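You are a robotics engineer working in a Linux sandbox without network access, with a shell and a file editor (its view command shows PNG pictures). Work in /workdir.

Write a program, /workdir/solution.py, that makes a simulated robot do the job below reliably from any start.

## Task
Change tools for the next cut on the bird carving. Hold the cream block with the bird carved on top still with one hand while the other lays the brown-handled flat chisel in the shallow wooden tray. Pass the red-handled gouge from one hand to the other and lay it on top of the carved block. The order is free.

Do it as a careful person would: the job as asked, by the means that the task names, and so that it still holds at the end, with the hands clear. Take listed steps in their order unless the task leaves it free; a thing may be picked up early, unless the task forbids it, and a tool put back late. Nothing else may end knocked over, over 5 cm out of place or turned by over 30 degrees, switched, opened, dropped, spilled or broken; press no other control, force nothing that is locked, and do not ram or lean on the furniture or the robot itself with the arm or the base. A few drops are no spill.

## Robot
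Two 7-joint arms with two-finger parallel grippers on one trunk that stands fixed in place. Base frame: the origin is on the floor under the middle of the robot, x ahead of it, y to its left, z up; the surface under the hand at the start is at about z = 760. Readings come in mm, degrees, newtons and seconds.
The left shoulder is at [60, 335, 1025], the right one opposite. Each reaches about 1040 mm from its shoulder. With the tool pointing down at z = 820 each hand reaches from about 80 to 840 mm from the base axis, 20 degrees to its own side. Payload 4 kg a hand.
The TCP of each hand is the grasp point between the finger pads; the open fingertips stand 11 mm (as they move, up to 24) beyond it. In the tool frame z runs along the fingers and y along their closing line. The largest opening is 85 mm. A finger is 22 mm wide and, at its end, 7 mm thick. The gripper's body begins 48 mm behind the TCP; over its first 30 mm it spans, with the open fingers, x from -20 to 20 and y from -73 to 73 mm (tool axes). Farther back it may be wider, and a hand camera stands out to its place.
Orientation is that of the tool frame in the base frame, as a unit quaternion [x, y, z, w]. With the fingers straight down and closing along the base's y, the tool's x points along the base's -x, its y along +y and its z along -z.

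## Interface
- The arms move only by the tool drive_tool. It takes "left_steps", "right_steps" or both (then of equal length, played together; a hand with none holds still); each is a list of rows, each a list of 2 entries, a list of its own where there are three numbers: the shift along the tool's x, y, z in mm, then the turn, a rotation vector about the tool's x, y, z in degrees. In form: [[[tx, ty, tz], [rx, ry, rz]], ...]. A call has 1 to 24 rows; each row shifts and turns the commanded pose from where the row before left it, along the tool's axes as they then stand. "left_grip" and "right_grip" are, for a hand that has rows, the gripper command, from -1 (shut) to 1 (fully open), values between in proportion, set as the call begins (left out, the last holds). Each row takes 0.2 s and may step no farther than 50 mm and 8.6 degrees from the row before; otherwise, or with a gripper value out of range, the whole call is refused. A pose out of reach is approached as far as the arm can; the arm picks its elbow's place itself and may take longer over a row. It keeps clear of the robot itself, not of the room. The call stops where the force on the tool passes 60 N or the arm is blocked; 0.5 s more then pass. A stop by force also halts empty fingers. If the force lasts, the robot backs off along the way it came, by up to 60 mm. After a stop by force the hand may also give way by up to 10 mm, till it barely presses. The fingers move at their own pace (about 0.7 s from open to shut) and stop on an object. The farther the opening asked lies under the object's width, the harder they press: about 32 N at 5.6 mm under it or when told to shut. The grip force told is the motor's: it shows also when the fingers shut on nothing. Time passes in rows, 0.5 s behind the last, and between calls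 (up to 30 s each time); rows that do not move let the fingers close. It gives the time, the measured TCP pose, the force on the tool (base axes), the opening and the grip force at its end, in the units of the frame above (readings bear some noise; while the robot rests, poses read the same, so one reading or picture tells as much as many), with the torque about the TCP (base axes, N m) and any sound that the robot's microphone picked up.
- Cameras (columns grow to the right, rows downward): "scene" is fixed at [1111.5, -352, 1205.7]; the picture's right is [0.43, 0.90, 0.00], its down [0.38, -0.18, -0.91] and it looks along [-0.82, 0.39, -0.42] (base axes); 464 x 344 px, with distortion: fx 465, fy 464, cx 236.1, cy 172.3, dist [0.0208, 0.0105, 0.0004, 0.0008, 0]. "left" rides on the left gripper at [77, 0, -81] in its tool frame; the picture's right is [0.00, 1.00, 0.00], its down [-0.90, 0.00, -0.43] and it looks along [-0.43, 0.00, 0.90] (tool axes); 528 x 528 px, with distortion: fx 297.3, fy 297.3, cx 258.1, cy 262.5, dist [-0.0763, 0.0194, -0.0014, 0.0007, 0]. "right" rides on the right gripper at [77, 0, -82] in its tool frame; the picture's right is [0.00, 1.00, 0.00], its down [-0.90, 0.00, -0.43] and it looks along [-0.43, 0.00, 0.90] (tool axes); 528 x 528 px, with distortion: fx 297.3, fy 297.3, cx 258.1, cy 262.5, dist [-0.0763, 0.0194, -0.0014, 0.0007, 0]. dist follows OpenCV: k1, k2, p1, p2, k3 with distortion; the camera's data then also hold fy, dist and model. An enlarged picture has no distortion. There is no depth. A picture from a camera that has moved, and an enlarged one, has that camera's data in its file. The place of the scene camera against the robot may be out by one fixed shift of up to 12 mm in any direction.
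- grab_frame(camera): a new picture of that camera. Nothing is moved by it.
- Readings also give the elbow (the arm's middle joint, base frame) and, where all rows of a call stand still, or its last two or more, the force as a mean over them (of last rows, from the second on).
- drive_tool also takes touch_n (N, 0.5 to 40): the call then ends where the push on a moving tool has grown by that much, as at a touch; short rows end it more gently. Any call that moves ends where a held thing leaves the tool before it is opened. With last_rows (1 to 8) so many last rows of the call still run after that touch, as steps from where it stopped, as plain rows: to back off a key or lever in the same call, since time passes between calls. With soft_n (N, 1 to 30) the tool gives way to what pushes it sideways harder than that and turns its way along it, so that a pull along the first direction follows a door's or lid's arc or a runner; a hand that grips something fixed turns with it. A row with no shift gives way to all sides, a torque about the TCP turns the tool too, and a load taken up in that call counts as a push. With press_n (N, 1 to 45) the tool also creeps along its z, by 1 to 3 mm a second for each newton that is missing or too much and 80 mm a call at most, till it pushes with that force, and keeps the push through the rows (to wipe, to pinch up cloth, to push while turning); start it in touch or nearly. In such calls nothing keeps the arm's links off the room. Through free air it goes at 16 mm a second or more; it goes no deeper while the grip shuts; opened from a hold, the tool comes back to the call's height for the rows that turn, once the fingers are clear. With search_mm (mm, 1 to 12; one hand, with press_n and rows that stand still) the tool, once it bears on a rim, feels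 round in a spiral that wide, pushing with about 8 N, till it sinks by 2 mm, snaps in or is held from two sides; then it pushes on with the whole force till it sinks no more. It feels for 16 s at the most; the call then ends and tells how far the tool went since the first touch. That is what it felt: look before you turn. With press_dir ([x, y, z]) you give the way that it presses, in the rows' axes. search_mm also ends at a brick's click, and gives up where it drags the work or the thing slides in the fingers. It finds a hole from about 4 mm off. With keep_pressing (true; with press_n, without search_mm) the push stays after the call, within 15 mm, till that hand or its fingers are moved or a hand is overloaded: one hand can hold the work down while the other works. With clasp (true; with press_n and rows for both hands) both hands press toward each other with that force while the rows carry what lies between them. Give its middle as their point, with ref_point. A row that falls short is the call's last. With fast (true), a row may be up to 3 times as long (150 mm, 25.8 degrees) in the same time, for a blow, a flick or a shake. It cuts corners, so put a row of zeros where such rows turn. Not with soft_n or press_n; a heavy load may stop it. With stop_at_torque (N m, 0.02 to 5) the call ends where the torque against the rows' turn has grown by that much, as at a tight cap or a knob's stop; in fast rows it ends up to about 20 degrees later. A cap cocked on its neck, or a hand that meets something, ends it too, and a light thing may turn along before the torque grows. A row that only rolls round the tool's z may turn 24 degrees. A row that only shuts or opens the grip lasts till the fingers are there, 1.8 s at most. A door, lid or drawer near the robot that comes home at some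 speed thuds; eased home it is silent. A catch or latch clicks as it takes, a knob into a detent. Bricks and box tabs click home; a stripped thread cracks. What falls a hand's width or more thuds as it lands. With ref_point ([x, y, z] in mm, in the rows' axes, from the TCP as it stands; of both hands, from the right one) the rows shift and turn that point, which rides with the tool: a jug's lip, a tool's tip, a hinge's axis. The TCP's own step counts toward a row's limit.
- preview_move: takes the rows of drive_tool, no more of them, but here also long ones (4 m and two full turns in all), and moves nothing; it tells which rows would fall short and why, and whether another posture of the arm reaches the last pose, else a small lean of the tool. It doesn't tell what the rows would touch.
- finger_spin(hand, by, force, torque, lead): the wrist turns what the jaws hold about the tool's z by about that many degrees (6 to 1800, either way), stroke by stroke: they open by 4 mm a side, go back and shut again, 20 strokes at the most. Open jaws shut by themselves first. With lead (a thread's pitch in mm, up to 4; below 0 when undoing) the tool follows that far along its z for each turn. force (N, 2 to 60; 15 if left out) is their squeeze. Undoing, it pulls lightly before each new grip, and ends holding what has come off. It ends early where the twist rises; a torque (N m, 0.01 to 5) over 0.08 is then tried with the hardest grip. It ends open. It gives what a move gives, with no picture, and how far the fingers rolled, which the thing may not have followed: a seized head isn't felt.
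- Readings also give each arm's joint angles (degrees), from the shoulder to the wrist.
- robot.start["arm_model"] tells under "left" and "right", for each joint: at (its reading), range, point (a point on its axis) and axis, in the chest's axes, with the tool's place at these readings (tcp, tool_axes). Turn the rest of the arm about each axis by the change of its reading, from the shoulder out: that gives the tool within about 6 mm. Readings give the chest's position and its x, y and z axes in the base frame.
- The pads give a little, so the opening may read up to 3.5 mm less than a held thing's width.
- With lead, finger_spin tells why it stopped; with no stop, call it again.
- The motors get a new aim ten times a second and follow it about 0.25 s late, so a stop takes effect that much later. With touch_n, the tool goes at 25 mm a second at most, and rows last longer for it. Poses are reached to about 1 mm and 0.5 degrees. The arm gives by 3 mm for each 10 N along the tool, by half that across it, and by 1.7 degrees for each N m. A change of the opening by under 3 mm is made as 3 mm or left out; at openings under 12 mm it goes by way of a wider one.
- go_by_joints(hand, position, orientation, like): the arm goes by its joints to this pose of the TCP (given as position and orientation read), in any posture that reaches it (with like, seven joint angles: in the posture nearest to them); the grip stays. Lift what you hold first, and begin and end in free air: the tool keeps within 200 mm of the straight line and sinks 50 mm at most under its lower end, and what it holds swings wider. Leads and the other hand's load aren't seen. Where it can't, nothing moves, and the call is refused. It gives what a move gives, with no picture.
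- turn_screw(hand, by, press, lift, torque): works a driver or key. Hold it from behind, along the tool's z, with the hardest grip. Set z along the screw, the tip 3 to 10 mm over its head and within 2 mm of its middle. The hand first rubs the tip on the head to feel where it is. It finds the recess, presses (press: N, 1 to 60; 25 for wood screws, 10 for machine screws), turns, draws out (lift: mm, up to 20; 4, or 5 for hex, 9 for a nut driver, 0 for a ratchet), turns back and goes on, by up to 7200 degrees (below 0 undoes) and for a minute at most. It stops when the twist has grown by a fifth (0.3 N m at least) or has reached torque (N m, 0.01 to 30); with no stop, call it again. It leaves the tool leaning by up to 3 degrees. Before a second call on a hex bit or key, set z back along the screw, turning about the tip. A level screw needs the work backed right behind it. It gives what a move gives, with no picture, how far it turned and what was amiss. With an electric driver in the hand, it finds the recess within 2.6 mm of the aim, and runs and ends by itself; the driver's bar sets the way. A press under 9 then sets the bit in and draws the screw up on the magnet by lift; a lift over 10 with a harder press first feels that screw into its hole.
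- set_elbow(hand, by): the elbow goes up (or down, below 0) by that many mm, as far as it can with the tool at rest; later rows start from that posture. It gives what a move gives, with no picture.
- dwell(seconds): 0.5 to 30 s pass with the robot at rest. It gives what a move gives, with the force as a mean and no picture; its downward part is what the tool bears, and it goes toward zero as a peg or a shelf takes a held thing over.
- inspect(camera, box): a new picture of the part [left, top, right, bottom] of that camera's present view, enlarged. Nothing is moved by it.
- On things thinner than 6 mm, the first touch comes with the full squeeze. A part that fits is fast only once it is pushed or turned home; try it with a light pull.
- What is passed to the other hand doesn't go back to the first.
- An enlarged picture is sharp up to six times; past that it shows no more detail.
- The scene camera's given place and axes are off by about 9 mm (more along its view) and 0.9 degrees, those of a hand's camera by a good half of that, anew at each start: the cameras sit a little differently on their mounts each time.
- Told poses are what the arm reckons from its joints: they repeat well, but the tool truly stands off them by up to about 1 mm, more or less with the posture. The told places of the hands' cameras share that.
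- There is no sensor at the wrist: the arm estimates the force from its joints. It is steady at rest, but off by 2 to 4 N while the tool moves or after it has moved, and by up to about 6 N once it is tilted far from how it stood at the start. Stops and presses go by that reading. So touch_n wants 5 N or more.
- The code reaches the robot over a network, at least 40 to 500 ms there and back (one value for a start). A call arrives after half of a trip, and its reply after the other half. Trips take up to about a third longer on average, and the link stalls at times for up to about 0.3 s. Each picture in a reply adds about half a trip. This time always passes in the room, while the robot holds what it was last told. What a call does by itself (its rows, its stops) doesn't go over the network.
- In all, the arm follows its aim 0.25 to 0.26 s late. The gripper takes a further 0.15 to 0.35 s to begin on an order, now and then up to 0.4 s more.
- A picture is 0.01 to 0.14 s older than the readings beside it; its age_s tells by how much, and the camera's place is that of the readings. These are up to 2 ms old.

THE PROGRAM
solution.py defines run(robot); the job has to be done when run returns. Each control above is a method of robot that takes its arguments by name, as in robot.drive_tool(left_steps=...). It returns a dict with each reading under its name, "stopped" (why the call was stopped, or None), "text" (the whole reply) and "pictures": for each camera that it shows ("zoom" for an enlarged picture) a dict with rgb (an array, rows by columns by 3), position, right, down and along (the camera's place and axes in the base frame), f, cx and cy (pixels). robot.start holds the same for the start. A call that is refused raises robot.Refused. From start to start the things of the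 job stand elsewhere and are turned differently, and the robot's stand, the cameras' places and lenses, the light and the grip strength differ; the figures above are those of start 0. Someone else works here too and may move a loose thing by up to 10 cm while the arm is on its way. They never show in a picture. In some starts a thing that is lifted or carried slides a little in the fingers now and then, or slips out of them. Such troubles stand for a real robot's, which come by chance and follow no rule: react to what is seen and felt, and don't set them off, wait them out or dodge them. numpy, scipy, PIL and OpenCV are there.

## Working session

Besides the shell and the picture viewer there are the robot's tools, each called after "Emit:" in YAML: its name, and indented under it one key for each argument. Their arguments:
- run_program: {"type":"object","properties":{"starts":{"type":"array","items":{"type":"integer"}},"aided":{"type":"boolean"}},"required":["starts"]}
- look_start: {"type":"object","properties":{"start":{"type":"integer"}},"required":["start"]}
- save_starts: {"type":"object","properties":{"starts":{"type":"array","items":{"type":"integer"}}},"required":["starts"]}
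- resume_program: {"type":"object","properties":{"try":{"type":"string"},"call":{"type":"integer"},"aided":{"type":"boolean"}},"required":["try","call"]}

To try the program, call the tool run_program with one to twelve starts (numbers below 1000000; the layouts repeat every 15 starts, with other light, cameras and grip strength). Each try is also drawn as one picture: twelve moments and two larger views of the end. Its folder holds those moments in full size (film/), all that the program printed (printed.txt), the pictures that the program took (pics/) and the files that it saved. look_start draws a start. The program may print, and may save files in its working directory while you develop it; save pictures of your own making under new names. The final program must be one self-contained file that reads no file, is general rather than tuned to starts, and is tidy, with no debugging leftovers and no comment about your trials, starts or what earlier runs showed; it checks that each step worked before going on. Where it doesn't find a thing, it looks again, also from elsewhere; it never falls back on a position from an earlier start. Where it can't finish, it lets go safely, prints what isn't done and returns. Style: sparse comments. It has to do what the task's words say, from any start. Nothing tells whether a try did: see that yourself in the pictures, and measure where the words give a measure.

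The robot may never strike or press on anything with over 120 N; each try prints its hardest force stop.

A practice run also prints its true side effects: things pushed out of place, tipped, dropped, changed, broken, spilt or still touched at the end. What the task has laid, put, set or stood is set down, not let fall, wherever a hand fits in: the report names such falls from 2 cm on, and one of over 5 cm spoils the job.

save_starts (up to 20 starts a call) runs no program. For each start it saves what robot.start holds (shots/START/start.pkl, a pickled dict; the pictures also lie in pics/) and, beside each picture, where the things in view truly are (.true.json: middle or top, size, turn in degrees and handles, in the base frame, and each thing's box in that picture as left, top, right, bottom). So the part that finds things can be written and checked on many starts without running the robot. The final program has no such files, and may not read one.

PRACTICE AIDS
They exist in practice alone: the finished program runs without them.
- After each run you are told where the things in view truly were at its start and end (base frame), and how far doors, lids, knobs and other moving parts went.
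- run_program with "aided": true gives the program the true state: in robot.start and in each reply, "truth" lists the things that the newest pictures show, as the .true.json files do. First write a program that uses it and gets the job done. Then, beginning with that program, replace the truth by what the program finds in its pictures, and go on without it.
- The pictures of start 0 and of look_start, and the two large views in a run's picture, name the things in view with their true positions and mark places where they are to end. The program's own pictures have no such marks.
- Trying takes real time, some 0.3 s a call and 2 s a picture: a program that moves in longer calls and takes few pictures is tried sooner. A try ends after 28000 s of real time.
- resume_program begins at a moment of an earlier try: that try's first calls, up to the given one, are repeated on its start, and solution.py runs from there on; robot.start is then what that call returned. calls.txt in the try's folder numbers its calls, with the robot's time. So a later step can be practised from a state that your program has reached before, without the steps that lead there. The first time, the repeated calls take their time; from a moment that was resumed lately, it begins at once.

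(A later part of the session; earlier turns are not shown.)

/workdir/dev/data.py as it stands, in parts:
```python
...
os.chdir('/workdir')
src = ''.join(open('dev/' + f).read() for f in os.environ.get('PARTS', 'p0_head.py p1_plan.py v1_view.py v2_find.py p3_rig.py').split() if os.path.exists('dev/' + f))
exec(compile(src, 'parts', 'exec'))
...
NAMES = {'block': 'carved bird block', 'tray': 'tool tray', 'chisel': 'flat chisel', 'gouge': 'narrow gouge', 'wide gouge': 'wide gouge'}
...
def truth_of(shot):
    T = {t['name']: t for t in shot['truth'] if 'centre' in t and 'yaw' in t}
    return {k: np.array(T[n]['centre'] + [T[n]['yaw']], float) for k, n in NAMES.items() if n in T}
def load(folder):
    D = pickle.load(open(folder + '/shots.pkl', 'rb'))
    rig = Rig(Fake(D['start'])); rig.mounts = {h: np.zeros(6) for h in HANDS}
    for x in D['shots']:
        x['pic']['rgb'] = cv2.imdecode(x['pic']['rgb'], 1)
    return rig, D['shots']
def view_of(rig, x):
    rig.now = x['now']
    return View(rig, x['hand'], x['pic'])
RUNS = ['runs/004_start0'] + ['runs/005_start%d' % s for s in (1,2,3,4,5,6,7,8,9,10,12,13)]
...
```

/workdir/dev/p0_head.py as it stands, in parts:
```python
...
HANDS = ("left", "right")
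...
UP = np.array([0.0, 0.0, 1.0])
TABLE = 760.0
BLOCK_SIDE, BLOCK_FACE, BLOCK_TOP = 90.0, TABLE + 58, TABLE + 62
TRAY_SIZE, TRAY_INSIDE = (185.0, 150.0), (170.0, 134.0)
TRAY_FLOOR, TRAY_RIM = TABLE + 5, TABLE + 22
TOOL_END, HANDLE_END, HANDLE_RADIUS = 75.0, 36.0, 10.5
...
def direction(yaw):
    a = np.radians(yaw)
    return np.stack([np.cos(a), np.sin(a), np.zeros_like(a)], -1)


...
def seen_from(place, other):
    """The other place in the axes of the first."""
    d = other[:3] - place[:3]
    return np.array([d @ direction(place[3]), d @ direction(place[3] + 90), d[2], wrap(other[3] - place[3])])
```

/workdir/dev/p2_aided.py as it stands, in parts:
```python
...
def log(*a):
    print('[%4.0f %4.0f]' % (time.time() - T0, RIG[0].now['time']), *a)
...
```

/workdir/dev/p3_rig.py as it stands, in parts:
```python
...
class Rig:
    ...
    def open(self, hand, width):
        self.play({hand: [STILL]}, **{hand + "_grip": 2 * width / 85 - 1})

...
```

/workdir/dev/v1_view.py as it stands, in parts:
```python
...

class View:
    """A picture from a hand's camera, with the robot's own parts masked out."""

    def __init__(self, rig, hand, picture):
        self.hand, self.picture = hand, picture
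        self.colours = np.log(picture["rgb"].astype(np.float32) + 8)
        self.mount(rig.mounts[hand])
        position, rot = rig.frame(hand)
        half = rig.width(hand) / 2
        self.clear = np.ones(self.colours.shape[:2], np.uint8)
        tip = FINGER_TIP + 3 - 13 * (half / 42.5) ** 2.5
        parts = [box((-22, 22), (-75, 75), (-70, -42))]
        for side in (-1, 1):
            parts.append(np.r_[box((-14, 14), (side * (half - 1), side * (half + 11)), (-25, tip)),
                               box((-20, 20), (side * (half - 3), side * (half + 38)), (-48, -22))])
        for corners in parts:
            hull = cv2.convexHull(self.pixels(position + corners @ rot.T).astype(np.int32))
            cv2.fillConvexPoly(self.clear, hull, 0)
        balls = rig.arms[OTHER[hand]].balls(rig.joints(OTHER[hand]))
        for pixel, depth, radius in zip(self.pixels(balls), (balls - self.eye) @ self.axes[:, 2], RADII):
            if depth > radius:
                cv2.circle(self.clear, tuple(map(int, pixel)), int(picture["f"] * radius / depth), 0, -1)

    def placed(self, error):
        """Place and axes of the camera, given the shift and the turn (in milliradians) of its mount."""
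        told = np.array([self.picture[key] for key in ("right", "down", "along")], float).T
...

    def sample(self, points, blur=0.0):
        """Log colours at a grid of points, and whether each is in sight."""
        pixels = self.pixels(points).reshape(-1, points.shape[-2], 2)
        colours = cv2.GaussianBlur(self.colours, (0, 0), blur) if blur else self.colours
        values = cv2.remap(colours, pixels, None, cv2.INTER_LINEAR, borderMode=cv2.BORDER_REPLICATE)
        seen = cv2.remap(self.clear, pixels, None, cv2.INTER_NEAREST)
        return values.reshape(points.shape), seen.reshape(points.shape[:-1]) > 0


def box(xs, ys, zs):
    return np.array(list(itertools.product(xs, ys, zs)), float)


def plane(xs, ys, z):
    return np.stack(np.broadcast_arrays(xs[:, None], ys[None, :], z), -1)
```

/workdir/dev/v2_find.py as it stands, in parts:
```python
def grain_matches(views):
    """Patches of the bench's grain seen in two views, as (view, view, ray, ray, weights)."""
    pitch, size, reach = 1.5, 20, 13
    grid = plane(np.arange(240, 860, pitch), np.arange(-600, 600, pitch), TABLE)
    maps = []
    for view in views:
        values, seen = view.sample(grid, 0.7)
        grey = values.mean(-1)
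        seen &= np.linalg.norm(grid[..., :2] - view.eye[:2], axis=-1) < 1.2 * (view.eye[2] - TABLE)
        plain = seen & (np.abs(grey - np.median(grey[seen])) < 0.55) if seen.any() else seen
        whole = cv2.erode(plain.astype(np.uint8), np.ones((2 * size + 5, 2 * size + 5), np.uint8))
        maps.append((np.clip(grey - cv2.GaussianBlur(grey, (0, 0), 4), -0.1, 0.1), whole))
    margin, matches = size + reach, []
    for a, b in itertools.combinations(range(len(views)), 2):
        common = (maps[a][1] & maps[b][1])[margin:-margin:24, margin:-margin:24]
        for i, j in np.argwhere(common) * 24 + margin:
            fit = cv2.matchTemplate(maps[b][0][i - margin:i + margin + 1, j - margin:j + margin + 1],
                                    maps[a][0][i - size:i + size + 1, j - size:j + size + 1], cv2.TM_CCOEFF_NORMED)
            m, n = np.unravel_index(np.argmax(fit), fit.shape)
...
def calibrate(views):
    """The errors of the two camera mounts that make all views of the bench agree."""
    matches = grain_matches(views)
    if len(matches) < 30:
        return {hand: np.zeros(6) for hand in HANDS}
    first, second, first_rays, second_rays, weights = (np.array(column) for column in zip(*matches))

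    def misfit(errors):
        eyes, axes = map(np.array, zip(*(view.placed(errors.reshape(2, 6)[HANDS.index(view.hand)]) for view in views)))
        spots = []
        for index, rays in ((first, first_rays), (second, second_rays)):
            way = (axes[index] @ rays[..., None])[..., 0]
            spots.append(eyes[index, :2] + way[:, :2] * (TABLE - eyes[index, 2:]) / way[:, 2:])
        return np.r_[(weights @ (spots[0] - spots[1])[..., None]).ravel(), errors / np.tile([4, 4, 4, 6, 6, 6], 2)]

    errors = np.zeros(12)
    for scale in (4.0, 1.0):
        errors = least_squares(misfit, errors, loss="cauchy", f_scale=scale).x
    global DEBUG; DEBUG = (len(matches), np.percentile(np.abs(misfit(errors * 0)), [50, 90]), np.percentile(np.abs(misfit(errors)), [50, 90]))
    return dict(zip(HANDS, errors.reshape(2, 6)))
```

View /workdir/my/b.png

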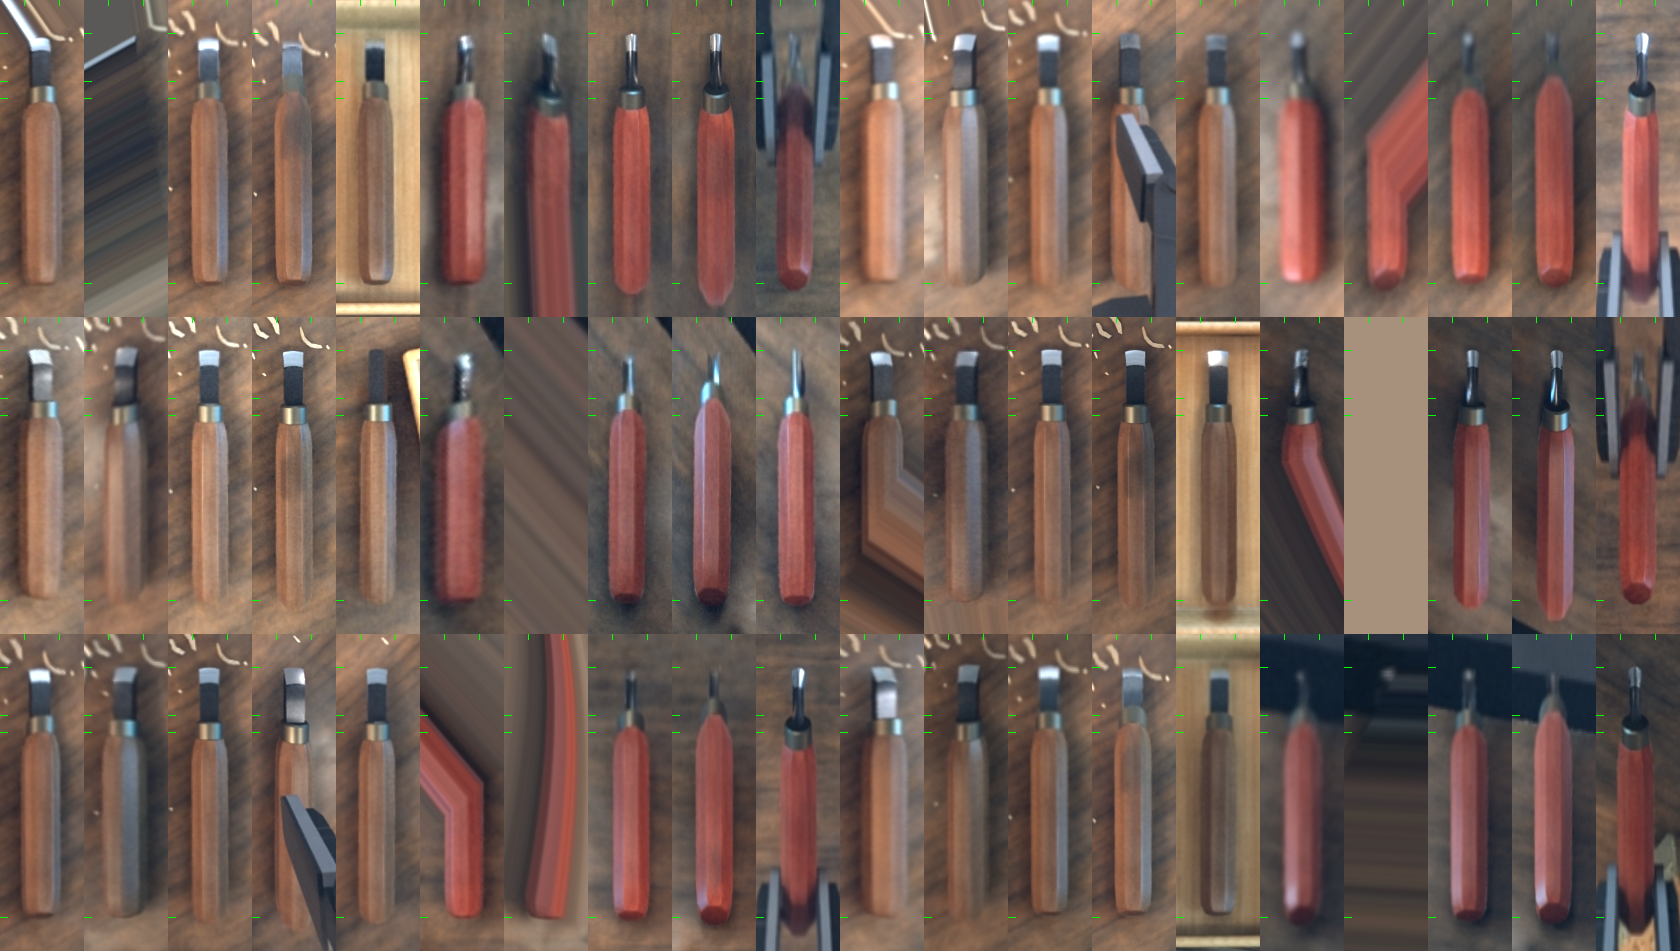

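```bash
cd /workdir; cat > dev/t5.py <<'E'
exec(open('/workdir/dev/data.py').read())
np.set_printoptions(precision=2)
M = pickle.load(open('my/mounts.pkl', 'rb'))
TONES = np.array([[1/3, 1, 0], [1/3, -1, 1], [1/3, 0, -1]], np.float32)
for r in RUNS:
    rig, shots = load(r); rig.mounts = M[r]; out = {}
    base = {}
    for h in HANDS:
        meds = []
        for x in shots:
            if x['hand'] != h: continue
            v = view_of(rig, x); meds.append(np.median(v.colours[v.clear > 0], 0) @ TONES)
        meds = np.array(meds); base[h] = np.median(meds[:5], 0)
        out[h] = (base[h], meds.std(0))
    C = {k: [] for k in NAMES}
    for x in shots:
        v = view_of(rig, x); T = truth_of(x)
        for k, p in T.items():
            if x['tag'].startswith('hand'): continue
            if k == 'block': g = plane(np.linspace(-35, 35, 9), np.linspace(-35, 35, 9), 28.)
            elif k == 'tray': g = plane(np.linspace(-60, 60, 9), np.linspace(-20, 20, 9), -6.)
            else: g = plane(np.linspace(-65, 25, 9), np.linspace(-7, 7, 9), 0.)
            g = p[:3] + g[..., :1] * direction(p[3]) + g[..., 1:2] * direction(p[3] + 90) + g[..., 2:] * UP
            c, s = v.sample(g)
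            if s.mean() > .9: C[k].append(np.median(c[s], 0) @ TONES - base[x['hand']])
    print(r[5:], 'base', out['left'][0], out['right'][0], 'sd', out['left'][1], out['right'][1])
    print('    ', *['%s %s..%s' % (k[:5], np.min(C[k], 0), np.max(C[k], 0)) for k in C if C[k]])
E
python3 dev/t5.py | sed 's/  */ /g; s/0\./\./g'
```

```text
004_start0 base [4.46 .17 .12] [ 4.47 -.02 .06] sd [.08 .02 .02] [.08 .05 .03]
 block [ .47 -.06 -.07]..[ .96 .04 -.03] tray [ .3 -. .13]..[.67 .13 .2 ] chise [-.33 -.06 -.11]..[.21 .13 .07] gouge [-.19 .07 -.15]..[ .09 .54 -.02] wide [ .49 -.03 .13]..[.76 .06 .2 ]
005_start1 base [4.68 .23 .15] [4.22 .11 .12] sd [.13 .05 .05] [.06 .05 .02]
 block [ .38 -.13 -.11]..[ .9 -. -.04] tray [ .61 -. .23]..[.75 .11 .24] chise [-.04 .06 -.01]..[.1 .16 .08] gouge [-.13 .19 -.18]..[ .05 .46 -.07] wide [ .64 -.15 .2 ]..[.72 .14 .27]
005_start2 base [4.57 .16 .12] [4.64 .08 .1 ] sd [.08 .05 .03] [.09 .07 .03]
 block [ .56 -.05 -.08]..[ .86 .02 -.04] tray [.37 . .11]..[.7 .07 .14] chise [-.05 .02 -.11]..[.26 .17 .11] gouge [-.16 .35 -.14]..[.15 .58 .01] wide [.52 .05 .11]..[.7 .06 .14]
005_start3 base [4.28 .17 .1 ] [4.4 .11 .11] sd [.07 .03 .02] [.11 .03 .03]
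 block [ .72 -.11 -.04]..[ 1.08 -.07 -.01] tray [ .11 -.03 .1 ]..[.74 .14 .15] chise [-.28 -.03 -.11]..[.24 .16 .11] gouge [-.04 .27 -.06]..[.29 .49 .07] wide [ .41 -.01 .12]..[.68 .1 .23]
005_start4 base [4.5 .15 .13] [4.5 .13 .12] sd [.15 .04 .05] [.1 .05 .03]
 block [ .52 -.07 -.08]..[ .89 -.05 -.05] tray [ .48 -.15 -.15]..[1. .09 .2 ] chise [-.16 -. -.08]..[.22 .13 .1 ] gouge [-.19 .26 -.11]..[.05 .59 .04] wide [ .51 -.03 .08]..[.8 .09 .2 ]
005_start5 base [4.39 .14 .11] [4.38 .1 .12] sd [.1 .03 .03] [.05 .02 .02]
 block [ .8 -.11 -.03]..[ 1.11 .02 -.01] tray [.34 .06 .05]..[.47 .08 .09] chise [-.26 -.05 -.12]..[.27 .12 .12] gouge [-.06 .27 -.05]..[.35 .49 .07] wide [.48 .04 .15]..[.62 .08 .18]
005_start6 base [4.26 .17 .08] [4.35 .14 .12] sd [.12 .05 .05] [.09 .02 .02]
 block [ .37 -.1 -.08]..[ .88 -.01 .01] tray [.44 .01 .16]..[.7 .08 .2 ] chise [-.05 -.07 -.09]..[.3 .12 .12] gouge [ . .23 -.1 ]..[ .11 .44 -.02] wide [ .45 -.03 .06]..[.72 .05 .22]
005_start7 base [4.48 .17 .13] [4.37 .08 .09] sd [.09 .07 .04] [.12 .05 .04]
 block [ .61 -.04 -.08]..[ .99 -.01 -.03] tray [.27 .02 .06]..[.6 .05 .14] chise [ .05 -.04 -.08]..[.19 .13 .09] gouge [-.2 .07 -.18]..[ .18 .54 -.01] wide [.4 .05 .15]..[.68 .15 .21]
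005_start8 base [4.33 .14 .09] [4.4 .09 .11] sd [.09 .04 .03] [.11 .05 .04]
 block [ .64 -.05 -.07]..[ 1.07 .01 -.03] tray [.37 .04 .14]..[.6 .07 .16] chise [-.12 -.08 -.11]..[.26 .14 .09] gouge [ .02 .09 -.13]..[ .25 .52 -.01] wide [ .37 -.07 .05]..[.78 .13 .26]
005_start9 base [4.77 .1 .14] [4.57 .07 .12] sd [.14 .04 .04] [.08 .03 .02]
 tray [ .24 -.06 .01]..[.73 .07 .08] chise [ .02 -.1 -.21]..[.21 .12 .04] gouge [-.23 .29 -.13]..[ .1 .43 -.02] wide [ .42 -.06 . ]..[.7 .09 .16]
005_start10 base [4.26 .12 .08] [4.29 .12 .13] sd [.11 .06 .05] [.12 .04 .05]
 block [ .61 -.09 -.08]..[ .97 -.03 .03] tray [ .21 -.01 .1 ]..[.67 .08 .17] chise [-.17 -.02 -.07]..[.3 .18 .15] gouge [-.13 .07 -.21]..[.13 .55 .02] wide [ .37 -.05 .09]..[.68 .09 .22]
005_start12 base [4.32 .13 .07] [4.31 .1 .07] sd [.08 .05 .03] [.05 .04 .02]
 block [ .74 -.09 -.07]..[ .97 -.03 -.03] tray [.49 .03 .08]..[.62 .07 .15] chise [-.04 -. -.05]..[.23 .18 .14] gouge [-.08 .24 -.06]..[.23 .54 .06] wide [.46 .04 .14]..[.58 .09 .18]
005_start13 base [4.44 .11 .08] [4.35 .05 .09] sd [.19 .03 .03] [.09 .03 .02]
 block [ .48 -.12 -.11]..[ .96 -.01 -.01] tray [ .43 -.02 .09]..[.72 .03 .13] chise [-.1 -.1 -.11]..[.26 .14 .08] gouge [-.24 .24 -.11]..[ .14 .52 -.03] wide [ .35 -.07 .13]..[.71 .11 .21]
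```

```bash
cd /workdir; python3 - <<'E'
s=open('dev/v1_view.py').read()
s=s.replace('''class View:
''','''TONES = np.float32([[1 / 3, 1, 0], [1 / 3, -1, 1], [1 / 3, 0, -1]])


class View:
''').replace('''own parts masked out."""
''','''own parts masked out.

    Its tones are lightness, redness and yellowness, on a log scale and relative to the bench.
    """
''').replace('''        self.colours = np.log(picture["rgb"].astype(np.float32) + 8)
''','').replace("np.ones(self.colours.shape[:2], np.uint8)",'np.ones(picture["rgb"].shape[:2], np.uint8)')
s=s.replace('''depth), 0, -1)
''','''depth), 0, -1)
        tones = cv2.GaussianBlur(np.log(picture["rgb"].astype(np.float32) + 8) @ TONES, (0, 0), 0.7)
        self.tones = tones - np.median(tones[self.clear > 0] if self.clear.any() else tones.reshape(-1, 3), 0)
''')
s=s.replace('''    def sample(self, points, blur=0.0):
        """Log colours at a grid of points, and whether each is in sight."""
        pixels = self.pixels(points).reshape(-1, points.shape[-2], 2)
        colours = cv2.GaussianBlur(self.colours, (0, 0), blur) if blur else self.colours
        values = cv2.remap(colours, pixels,''','''    def sample(self, points):
        """Tones at a grid of points, and whether each is in sight."""
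        pixels = self.pixels(points).reshape(len(points), -1, 2)
        values = cv2.remap(self.tones, pixels,''')
s=s.replace('''

def box(xs''','''
    def weight(self, points):
        """How well points are seen: best from close by and from straight above."""
        rays = self.eye - points
        distance = np.linalg.norm(rays, axis=-1)
        return (rays[..., 2] / distance) ** 4 * (300 / distance) ** 2


def box(xs''')
open('dev/v1_view.py','w').write(s)
s=open('dev/v2_find.py').read()
s=s.replace('''view.sample(grid, 0.7)
        grey = values.mean(-1)''','''view.sample(grid)
        grey = values[..., 0]''').replace("        plain = seen & (np.abs(grey - np.median(grey[seen])) < 0.55) if seen.any() else seen\n","        plain = seen & (np.abs(grey) < 0.55)\n")
s=s.replace("    global DEBUG; DEBUG = (len(matches), np.percentile(np.abs(misfit(errors * 0)), [50, 90]), np.percentile(np.abs(misfit(errors)), [50, 90]))\n","")
open('dev/v2_cal.py','w').write(s)
E
sed -i 's/v1_view.py v2_find.py/v1_view.py v2_cal.py v3_find.py/' dev/data.py; rm dev/v2_find.py
cat > dev/v3_find.py <<'E'


# ---------------------------------------------------------------- finding things

BOXES = {"block": (BLOCK_SIDE, BLOCK_SIDE, BLOCK_FACE), "tray": (*TRAY_SIZE, TRAY_RIM)}
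ON_BENCH = TABLE + HANDLE_RADIUS
PROBES = np.linspace(-1, 1, 12)


def unit(vectors):
    return vectors / np.linalg.norm(vectors, axis=-1, keepdims=True)


def tool_axis(place):
    rise = np.radians(place[..., 4:5])
    return direction(place[..., 3]) * np.cos(rise) + UP * np.sin(rise)


def box_outline(name, places, eye):
    """Points and outward normals of a box's silhouette: the foot of a side that faces the eye, else its top."""
    length, width, top = BOXES[name]
    normals = direction(places[:, 3:4] + [0, 90, 180, 270])[:, :, None]
    reach, span = np.array([[length, width] * 2, [width, length] * 2])[..., None, None] / 2
    points = places[:, None, None, :3] + reach * normals + (span - 6) * PROBES[:, None] * np.cross(UP, normals)
    foot = TABLE + (6 * (np.abs(PROBES) < 0.6) if name == "block" else 1)
    points[..., 2] = np.where(((eye - points) * normals).sum(-1) > 0, foot, top)
    return points, normals


def tool_outline(places, eye):
    """Points and outward normals along both sides of the handle, its two ends and both sides of the steel."""
    centre, axis = places[:, None, :3], tool_axis(places)[:, None]
    across = unit(np.cross(axis, eye - centre))
    facing = np.cross(across, axis)
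    handle, steel = -24 + 44 * PROBES[:, None], 56 + 16 * PROBES[:, None]
    slant = np.sign(((eye - centre + TOOL_END * axis) * axis).sum(-1, keepdims=True))
    points = [centre + handle * axis + side * HANDLE_RADIUS * across for side in (1, -1)]
    points += [centre + along * axis + 4 * PROBES[:, None] * across + lift * facing
               for along, lift in ((-TOOL_END, 5 * slant), (HANDLE_END, 7))]
    points += [centre + steel * axis + side * np.where(steel < 46, 7, 4.5) * across for side in (1, -1)]
    return np.stack(points, 1), np.stack([across, -across, -axis, axis, across, -across], 1)


def contrast(name, step):
    """How much a step in tone, inside less outside, looks like an edge of the thing; from -1 to 1."""
    if name in BOXES:
        return np.tanh(step @ np.float32([4, 0, 4 if name == "tray" else 0]))
    return np.tanh(np.sqrt(step ** 2 @ np.float32([16, 80, 50])))


def evidence(name, places, views, blur):
    """For each place and edge: how clearly the views show it, and how much of it is in sight."""
    total, sight, weights = 0.0, 0.0, 0.0
    for view in views:
        points, normals = box_outline(name, places, view.eye) if name in BOXES else tool_outline(places, view.eye)
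        reach = max(blur, 1.4 * np.linalg.norm(view.eye - places[0, :3]) / view.picture["f"])
        (inner, inner_seen), (outer, outer_seen) = (view.sample(points + way * reach * normals) for way in (-1, 1))
        thirds = points.shape[:2] + (4, 3)
        seen = (inner_seen & outer_seen).reshape(thirds).all(-1)
        step = (inner - outer).reshape(thirds + (3,)).mean(-2)
        found = contrast(name, step)
        if name not in BOXES:
            found[:, 3] = np.tanh(step[:, 3] @ np.float32([0, 8, 0]))
        weight = view.weight(places[0, :3])
        total, weights = total + weight * seen * found, weights + weight * seen
        sight = np.maximum(sight, seen)
    return total.sum(-1) / np.maximum(weights.sum(-1), 1e-9), sight.mean(-1)


def rating(name, places, views, blur):
    clear, sight = evidence(name, places, views, blur)
    shares = np.full(4, 0.25) if name in BOXES else np.array([0.27, 0.27, 0.12, 0.16, 0.09, 0.09])
    return (np.where(sight > 0, clear, 0.3) * shares).sum(1)


def shifted(place, steps):
    """The place moved by each row of steps: along, across, up, yaw and pitch."""
    places = place + steps
    places[:, :2] = place[:2] + steps[:, :1] * direction(place[3])[:2] + steps[:, 1:2] * direction(place[3] + 90)[:2]
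    return places


def best_near(name, place, views, spans, blur):
    places = shifted(place, np.array(list(itertools.product(*spans)), float))
    scores = rating(name, places, views, blur) - 1e-4 * np.abs(places - place).sum(1)
    return places[np.argmax(scores)], scores.max()


def fit_roughly(name, place, views):
    along = np.arange(-6, 7, 3) if name in BOXES else np.arange(-18, 19, 3)
    across = along if name in BOXES else (-2, 0, 2)
    return best_near(name, place, views, (along, across, [0], (-2, 0, 2), [0]), 2.5)


def fit_finely(name, place, views, lifted=False):
    """Moves the place to where the outline fits best; with lifted, in height and pitch too."""
    for size in (2.0, 2.0, 2.0, 1.0, 1.0, 0.5, 0.5):
        step = np.array([0, -size, size])
        rise = 2 * step if lifted else [0]
        place, score = best_near(name, place, views, (step, step, rise, 0.8 * step, rise), size + 0.5)
    return place, score


def top_view(views, grid):
    total, weights = 0.0, 0.0
    for view in views:
        tones, seen = view.sample(grid)
        weight = view.weight(grid) * cv2.erode(cv2.blur(np.float32(seen), (7, 7)), np.ones((7, 7), np.uint8))
        total, weights = total + tones * weight[..., None], weights + weight
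    return np.float32(total / np.maximum(weights, 1e-9)[..., None]), weights > 1e-3


def rectangles(name, views, area, z, count):
    """Places in the area (x range, y range) where a top view shows a rectangle of the thing's size."""
    pitch = 2.0
    grid = plane(np.arange(*area[0], pitch), np.arange(*area[1], pitch), z)
    tones, seen = top_view(views, grid)
    seen = cv2.erode(np.float32(seen), np.ones((5, 5), np.uint8))
    length, width = BOXES[name][:2] if name in BOXES else (90.0, 2 * HANDLE_RADIUS)
    slopes = np.gradient(cv2.GaussianBlur(tones, (0, 0), 1.2 if name in BOXES else 0.6), axis=(0, 1))
    sides = [(90, width, length), (270, width, length)] + [(0, length, width), (180, length, width)] * (name in BOXES)
    yaws = np.arange(0, 90 if length == width else 180, 4.0)
    middle, scores = int(np.hypot(length, width) / 2 / pitch) + 2, []
    for yaw in yaws:
        edges = []
        for side, reach, span in sides:
            normal, along = direction(yaw + side)[:2], direction(yaw + side + 90)[:2]
            cells = np.rint(middle + (reach * normal + np.linspace(-span, span, 60)[:, None] * along) / 2 / pitch).astype(int)
            kernel = np.zeros((2 * middle + 1,) * 2, np.float32)
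            np.add.at(kernel, tuple(cells.T), 1 / 60)
            over, beside = (contrast(name, np.float32(-2 * (way[0] * slopes[0] + way[1] * slopes[1]))) for way in (normal, along))
            edges.append(cv2.filter2D((over - 0.7 * np.abs(beside)) * seen, -1, kernel, borderType=cv2.BORDER_CONSTANT))
        scores.append(np.mean(edges, 0) + np.sort(edges, 0)[len(edges) // 2 - 1])
    best = np.max(scores, 0) * plausible(name, cv2.GaussianBlur(tones, (0, 0), 2.5 if name not in BOXES else 10))
    places = []
    for _ in range(count):
        i, j = np.unravel_index(np.argmax(best), best.shape)
        yaw = yaws[np.argmax([score[i, j] for score in scores])]
        if best[i, j] < 0.12:
            break
        offsets = grid - grid[i, j]
        best[(np.abs(offsets @ direction(yaw)) < length / 2) & (np.abs(offsets @ direction(yaw + 90)) < width / 2 - 4)] = 0
        places += ([np.r_[grid[i, j], yaw, 0]] if name in BOXES else
                   [np.r_[grid[i, j] + 22 * direction(way), way, 0] for way in (yaw, yaw + 180)])
    return places


def plausible(name, tones):
    """Whether the tones could be those of the thing."""
    light, red, yellow = np.moveaxis(tones, -1, 0)
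    return {"block": (light > 0.25) & (yellow < 0.1), "tray": (light > 0.1) & (yellow > 0.0),
            "chisel": (light < 0.45) & (red > -0.08) & (red - yellow < 0.22),
            "gouge": red - yellow > 0.17, "wide gouge": red - yellow < 0.1}[name]
E
cat > dev/t6.py <<'E'
exec(open('/workdir/dev/data.py').read())
np.set_printoptions(precision=2)
M = pickle.load(open('my/mounts.pkl', 'rb'))
def core(name, p, views):
    g = plane(np.linspace(-65, 25, 16), np.linspace(-7, 7, 6), 0.) if name not in BOXES else plane(np.linspace(-33, 33, 34), np.linspace(-33, 33, 34), 0.)
    g = p[:3] + g[..., :1] * direction(p[3]) + g[..., 1:2] * direction(p[3] + 90)
    t, s = top_view(views, g)
    return np.r_[np.median(t[s], 0), np.abs(cv2.Laplacian(t[..., 0], -1))[s].mean()] if s.any() else np.zeros(4)
for r in RUNS:
    rig, shots = load(r); rig.mounts = M[r]
    views = [view_of(rig, x) for x in shots[:10]]
    T = {}
    for x in shots[:10]: T.update(truth_of(x))
    for name in sys.argv[1:]:
        t = time.time(); res = []
        for p in rectangles(name, views, ((220, 920), (-560, 560)), BOXES[name][2] if name in BOXES else ON_BENCH, 3 if name in BOXES else 6):
            res.append(fit_roughly(name, p, views))
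        res.sort(key=lambda x: -x[1]); out = []
        for p, s in res[:4]:
            p, s = fit_finely(name, p, views); e = seen_from(T[name], p)
            if name in BOXES: m = 90 if name == 'block' else 180; e[3] = (e[3] + m / 2) % m - m / 2
            out.append('%.2f %s %s' % (s, ('e%s' % e[[0, 1, 3]].round(1)) if np.hypot(*e[:2]) < 60 else p[:2].round(), core(name, p, views)))
        print(r[14:], name, '%.1fs' % (time.time() - t), ' | '.join(out[:3]))
E
python3 dev/t6.py chisel gouge | sed 's/  */ /g; s/\b0\./\./g'
```

```text
0 chisel 2.2s .85 e[-2.6 .2 .2] [.13 .11 .06 .04] | .87 [ 893. -211.] [-.06 .03 .09 .16] | .84 [ 890. -206.] [-.05 .03 .14 .19]
0 gouge 2.1s .97 e[-2.1 -.8 . ] [-.03 .45 -.03 .06] | .88 e[ -40.6 -1.3 -178.8] [-.03 .45 -.03 .06] | .64 e[ -4.3 -2. -178.4] [-.03 .42 -.03 .14]
1 chisel 1.9s .80 [ 792. -206.] [-.1 .01 .06 .19] | .80 [ 792. -206.] [-.1 .01 .06 .19] | .79 [ 798. -204.] [-.14 -.01 .01 .07]
1 gouge 1.9s .98 e[-1.5 -.2 .2] [-.01 .46 -.06 .13] | .84 e[ -40.5 -.4 -179. ] [-.02 .45 -.07 .13] | .84 e[ -40.5 -.4 -179.4] [-.01 .46 -.06 .13]
2 chisel 1.9s .82 [ 891. -257.] [-.01 .07 .16 .2 ] | .82 [ 899. -256.] [-.13 -.11 .05 .14] | .88 [ 893. -264.] [-.02 .07 .09 .19]
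2 gouge 1.9s .94 e[-.9 .3 .4] [ .03 .45 -.03 .06] | .81 e[ -39.4 -.2 -179.2] [ .02 .45 -.03 .06] | .94 e[-.8 .3 .4] [ .03 .45 -.03 .06]
3 chisel 1.9s .83 e[-1.2 -1.5 -.6] [.14 .09 .05 .04] | .79 [ 793. -209.] [.01 .06 .1 .2 ] | .75 [ 796. -205.] [-.02 .06 .04 .08]
3 gouge 1.8s .97 e[-2.6 .2 . ] [ .06 .45 -.05 .07] | .83 e[ -41.7 -.2 -178.4] [ .07 .45 -.05 .07] | .97 e[-2.6 .7 . ] [ .07 .45 -.05 .06]
4 chisel 2.0s .81 e[-.1 .3 -.6] [.14 .08 .03 .04] | .85 [ 800. -264.] [-.08 .04 .04 .12] | .79 [ 794. -256.] [-.03 .04 .08 .19]
4 gouge 1.9s .97 e[-3.2 1.2 -.4] [-.09 .41 -.06 .08] | .87 e[ -41.3 .6 -178. ] [-.09 .41 -.06 .09] | .66 e[-13. 1.7 178.8] [-.11 .38 -.07 .19]
5 chisel 1.9s .79 [ 326. -382.] [-.18 .16 .13 .25] | .79 [ 365. -373.] [-.32 .11 .06 .21] | .76 [ 341. -366.] [.6 .05 .14 .33]
5 gouge 1.9s .95 e[-.9 -.6 .8] [ .08 .47 -.02 .08] | .84 e[ -39.9 -1.6 -178.4] [ .08 .47 -.02 .08] | .95 e[-1. -.6 .8] [ .08 .47 -.02 .08]
6 chisel 2.0s .83 e[-1.6 .3 -1. ] [.11 .07 .02 .05] | .79 [ 790. -306.] [.01 .03 .17 .2 ] | .84 [ 823. -313.] [-.08 -.03 -.04 .11]
6 gouge 1.9s .97 e[-1.3 .2 . ] [ .03 .42 -.06 .07] | .82 e[-38.3 1.4 177.6] [ .02 .43 -.07 .07] | .96 e[-.8 .1 -.8] [ .03 .43 -.06 .07]
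7 chisel 1.9s .80 [ 849. -266.] [-.09 -.05 .03 .13] | .81 [ 870. -257.] [-.01 -.05 .05 .14] | .79 [ 442. -269.] [.49 .09 .21 .13]
7 gouge 1.8s .97 e[-.7 .7 .2] [-.06 .46 -.03 .11] | .82 e[ -40.2 .8 -179.8] [-.05 .46 -.03 .11] | .97 e[-.8 .9 .2] [-.05 .46 -.03 .11]
8 chisel 1.8s .82 [ 850. -256.] [-.08 -.13 .04 .11] | .76 [410. -69.] [-.02 .08 .12 .14] | .85 [ 844. -265.] [. .06 .08 .16]
8 gouge 1.8s .98 e[-2. -1. .2] [ .14 .49 -.02 .07] | .81 e[-41.1 -.7 179. ] [ .15 .49 -.02 .08] | .98 e[-1.7 -.9 -.2] [ .15 .49 -.02 .07]
9 chisel 1.9s .85 e[-.6 -.2 .2] [.12 .09 .03 .04] | .80 [ 845. -209.] [-.01 .04 .08 .2 ] | .82 [ 874. -209.] [-.04 .01 .03 .16]
9 gouge 1.9s .97 e[-1. -.4 .8] [-.12 .43 -.04 .09] | .83 e[-40. -.4 179.6] [-.12 .43 -.04 .08] | .85 [ 880. -212.] [-.07 . .01 .13]
10 chisel 1.9s .87 [ 799. -310.] [-.04 .04 .07 .16] | .76 [ 816. -320.] [ .02 -.04 .07 .13] | .77 [ 799. -318.] [-.09 -.07 .04 .1 ]
10 gouge 1.8s .97 e[-2.1 .4 -.4] [ .04 .39 -.08 .1 ] | .83 e[ -40.7 . -179.6] [ .04 .38 -.09 .1 ] | .72 e[ -9. -.2 -176.4] [-.01 .31 -.1 .2 ]
12 chisel 1.8s .82 [ 403. -327.] [.52 .06 .19 .08] | .79 [ 421. -344.] [-.23 .09 .08 .16] | .84 [ 870. -315.] [-.05 .03 .03 .12]
12 gouge 1.8s .97 e[-2.5 -1.4 .4] [ .08 .47 -.01 .09] | .82 e[ -41. -1.4 -178.8] [ .06 .48 -.01 .11] | .97 e[-2.1 -1.3 .4] [ .08 .47 -.01 .09]
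13 chisel 1.9s .82 [ 838. -318.] [.04 .04 .22 .19] | .79 [ 847. -316.] [-.1 -.19 .03 .13] | .76 [ 412. -335.] [.29 .06 .13 .15]
13 gouge 1.8s .97 e[-.8 .1 -.8] [-.04 .46 -.03 .07] | .87 e[ -39.4 -.1 -178.8] [-.03 .46 -.03 .07] | .87 e[ -39.6 .1 -179.2] [-.03 .46 -.03 .07]
```

```bash
cd /workdir; python3 dev/t6.py block tray | sed 's/  */ /g; s/\b0\./\./g'
```

```text
0 block 1.7s .99 e[ .4 -1. .2] [ .83 -.07 -.05 .11] | .42 e[-49.6 -3.2 3.8] [.02 .02 .01 .1 ] | .39 [651. 352.] [.57 .04 .16 .09]
0 tray 2.2s .99 e[.5 .7 .2] [.53 .08 .19 .02] | .33 [650. -96.] [ .73 -.04 -.01 .06] | .35 [709. 421.] [.02 .06 .04 .06]
1 block 1.5s 1.00 e[ .2 -1. . ] [ .76 -.13 -.06 .13] | .45 [ 690. -460.] [ .59 -.3 -.17 .11] | .11 [314. -25.] [ .69 -.04 .16 .06]
1 tray 2.1s .99 e[-.2 .3 .4] [.74 .04 .22 .03] | .70 [266. -58.] [ .58 -. .18 .08] | .36 [ 387. -110.] [.32 .1 .21 .09]
2 block 1.4s .40 [653. 306.] [.6 .03 .14 .05] | .57 e[ .5 3. -2.4] [ .79 -.1 -.08 .11] | .19 [ 277. -450.] [ .5 -.14 -.15 .04]
2 tray 2.1s .99 e[-.5 1. . ] [.56 .05 .15 .02] | .33 [697. 289.] [.12 .09 .08 .04] | .28 [709. 371.] [.03 .08 .06 .04]
3 block 1.4s .99 e[1.4 1.1 .2] [ 1.01 -.09 -.03 .11] | .48 [ 698. -462.] [ .76 -.21 -.13 .1 ] | .30 e[51.5 -1.5 -6.2] [-. -.07 -.03 .1 ]
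3 tray 2.2s .99 e[-.5 -. . ] [.59 .05 .18 .02] | .28 [613. 420.] [-.06 .06 .02 .05] | .23 [647. 225.] [ .46 -. .02 .09]
4 block 1.6s .99 e[-.4 .9 . ] [ .84 -.11 -.07 .1 ] | .39 e[ 1. -51.1 4.4] [ .56 -.02 .02 .09] | .37 [574. 348.] [.37 .02 .13 .06]
4 tray 2.3s .99 e[.5 1.5 . ] [.6 .05 .19 .02] | .37 [ 552. -133.] [.42 .05 .17 .05] | .37 [742. -98.] [ .76 -.07 -.02 .06]
5 block 1.5s .99 e[1. .1 . ] [ 1.04 -.08 -.02 .09] | .43 [ 705. -512.] [ .75 -.22 -.14 .09] | .29 e[-41.7 2.1 -6.4] [ .78 -.06 -.02 .09]
5 tray 2.2s .98 e[-.3 .3 . ] [.46 .05 .14 .04] | .42 e[ .3 59.7 -2.4] [.67 .03 .15 .05] | .25 [594. 192.] [ .45 -.02 .02 .06]
6 block 1.5s 1.00 e[-.3 -.5 -.2] [ .84 -.12 -.06 .12] | .98 [762. 476.] [ .87 -.04 .01 .01] | .33 [766. 451.] [ .88 -.04 .02 .02]
6 tray 2.2s 1.00 e[.3 .5 . ] [.54 .05 .18 .03] | .30 [608. 322.] [-.06 .05 .01 .06] | .22 [788. 488.] [ .88 -.04 .02 .01]
7 block 1.6s .99 e[. . .2] [ .92 -.07 -.04 .11] | .55 [ 743. -511.] [ .61 -.22 -.15 .14] | .30 [ 392. -268.] [.42 .01 .13 .09]
7 tray 2.2s .99 e[-1.4 .9 .4] [.53 .02 .16 .02] | .30 [646. 289.] [.07 .08 .08 .04] | .30 [658. 372.] [-.02 .07 .04 .04]
8 block 1.6s .97 e[-.2 -.1 -.8] [ .9 -.08 -.04 .08] | .34 e[ -3. -50. -5.6] [ .19 -.03 -. .07] | .17 [766. 472.] [ .68 -.22 -.11 .05]
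8 tray 2.2s 1.00 e[-.8 .5 -.4] [.47 .05 .19 .03] | .50 [ 792. -245.] [ .38 -.03 -.04 .06] | .33 [662. 371.] [.09 .08 .05 .05]
9 block 1.6s .52 e[12.9 2.5 -1.8] [ .83 -.08 -.09 .09] | .40 [ 394. -262.] [ .64 -.02 .08 .03] | .34 [611. 353.] [ .5 -. .1 .05]
9 tray 2.2s .99 e[-2.2 -1.2 -.2] [ .64 -.01 .08 .02] | .31 [650. 344.] [.05 .03 .05 .04] | .29 [660. 421.] [-.07 .03 .02 .04]
10 block 1.5s .99 e[. 2. .4] [ .83 -.1 -.05 .11] | .43 [ 703. -567.] [ .77 -.22 -.13 .11] | .39 [742. 471.] [ .91 -.07 -.01 .04]
10 tray 2.3s .98 e[-.1 1.1 .4] [.55 .06 .19 .02] | .34 [330. -75.] [.25 .1 .18 .05] | .30 [609. 322.] [-.02 .07 .03 .04]
12 block 1.5s 1.00 e[ 2.3 1.2 -.8] [ .85 -.09 -.05 .12] | .42 [ 718. -561.] [ .7 -.2 -.13 .15] | .35 e[-53.6 4.1 -6. ] [.07 .06 .03 .1 ]
12 tray 2.4s .99 e[-1.1 -1.2 -.6] [.49 .07 .17 .03] | .44 [ 383. -219.] [.61 .02 .14 .05] | .30 [657. 324.] [-.06 .09 .04 .06]
13 block 1.5s .94 e[ 2. .8 -1.2] [ .89 -.08 -.05 .07] | .55 [ 745. -561.] [ .76 -.15 -.1 .07] | .42 e[-43.7 -2.3 4.8] [ .44 -.07 -.02 .06]
13 tray 2.3s .98 e[-.2 -.1 .6] [.66 .03 .16 .03] | .49 [ 789. -291.] [ .59 -.07 -.05 .07] | .29 [658. 325.] [-.02 .07 .03 .06]
```

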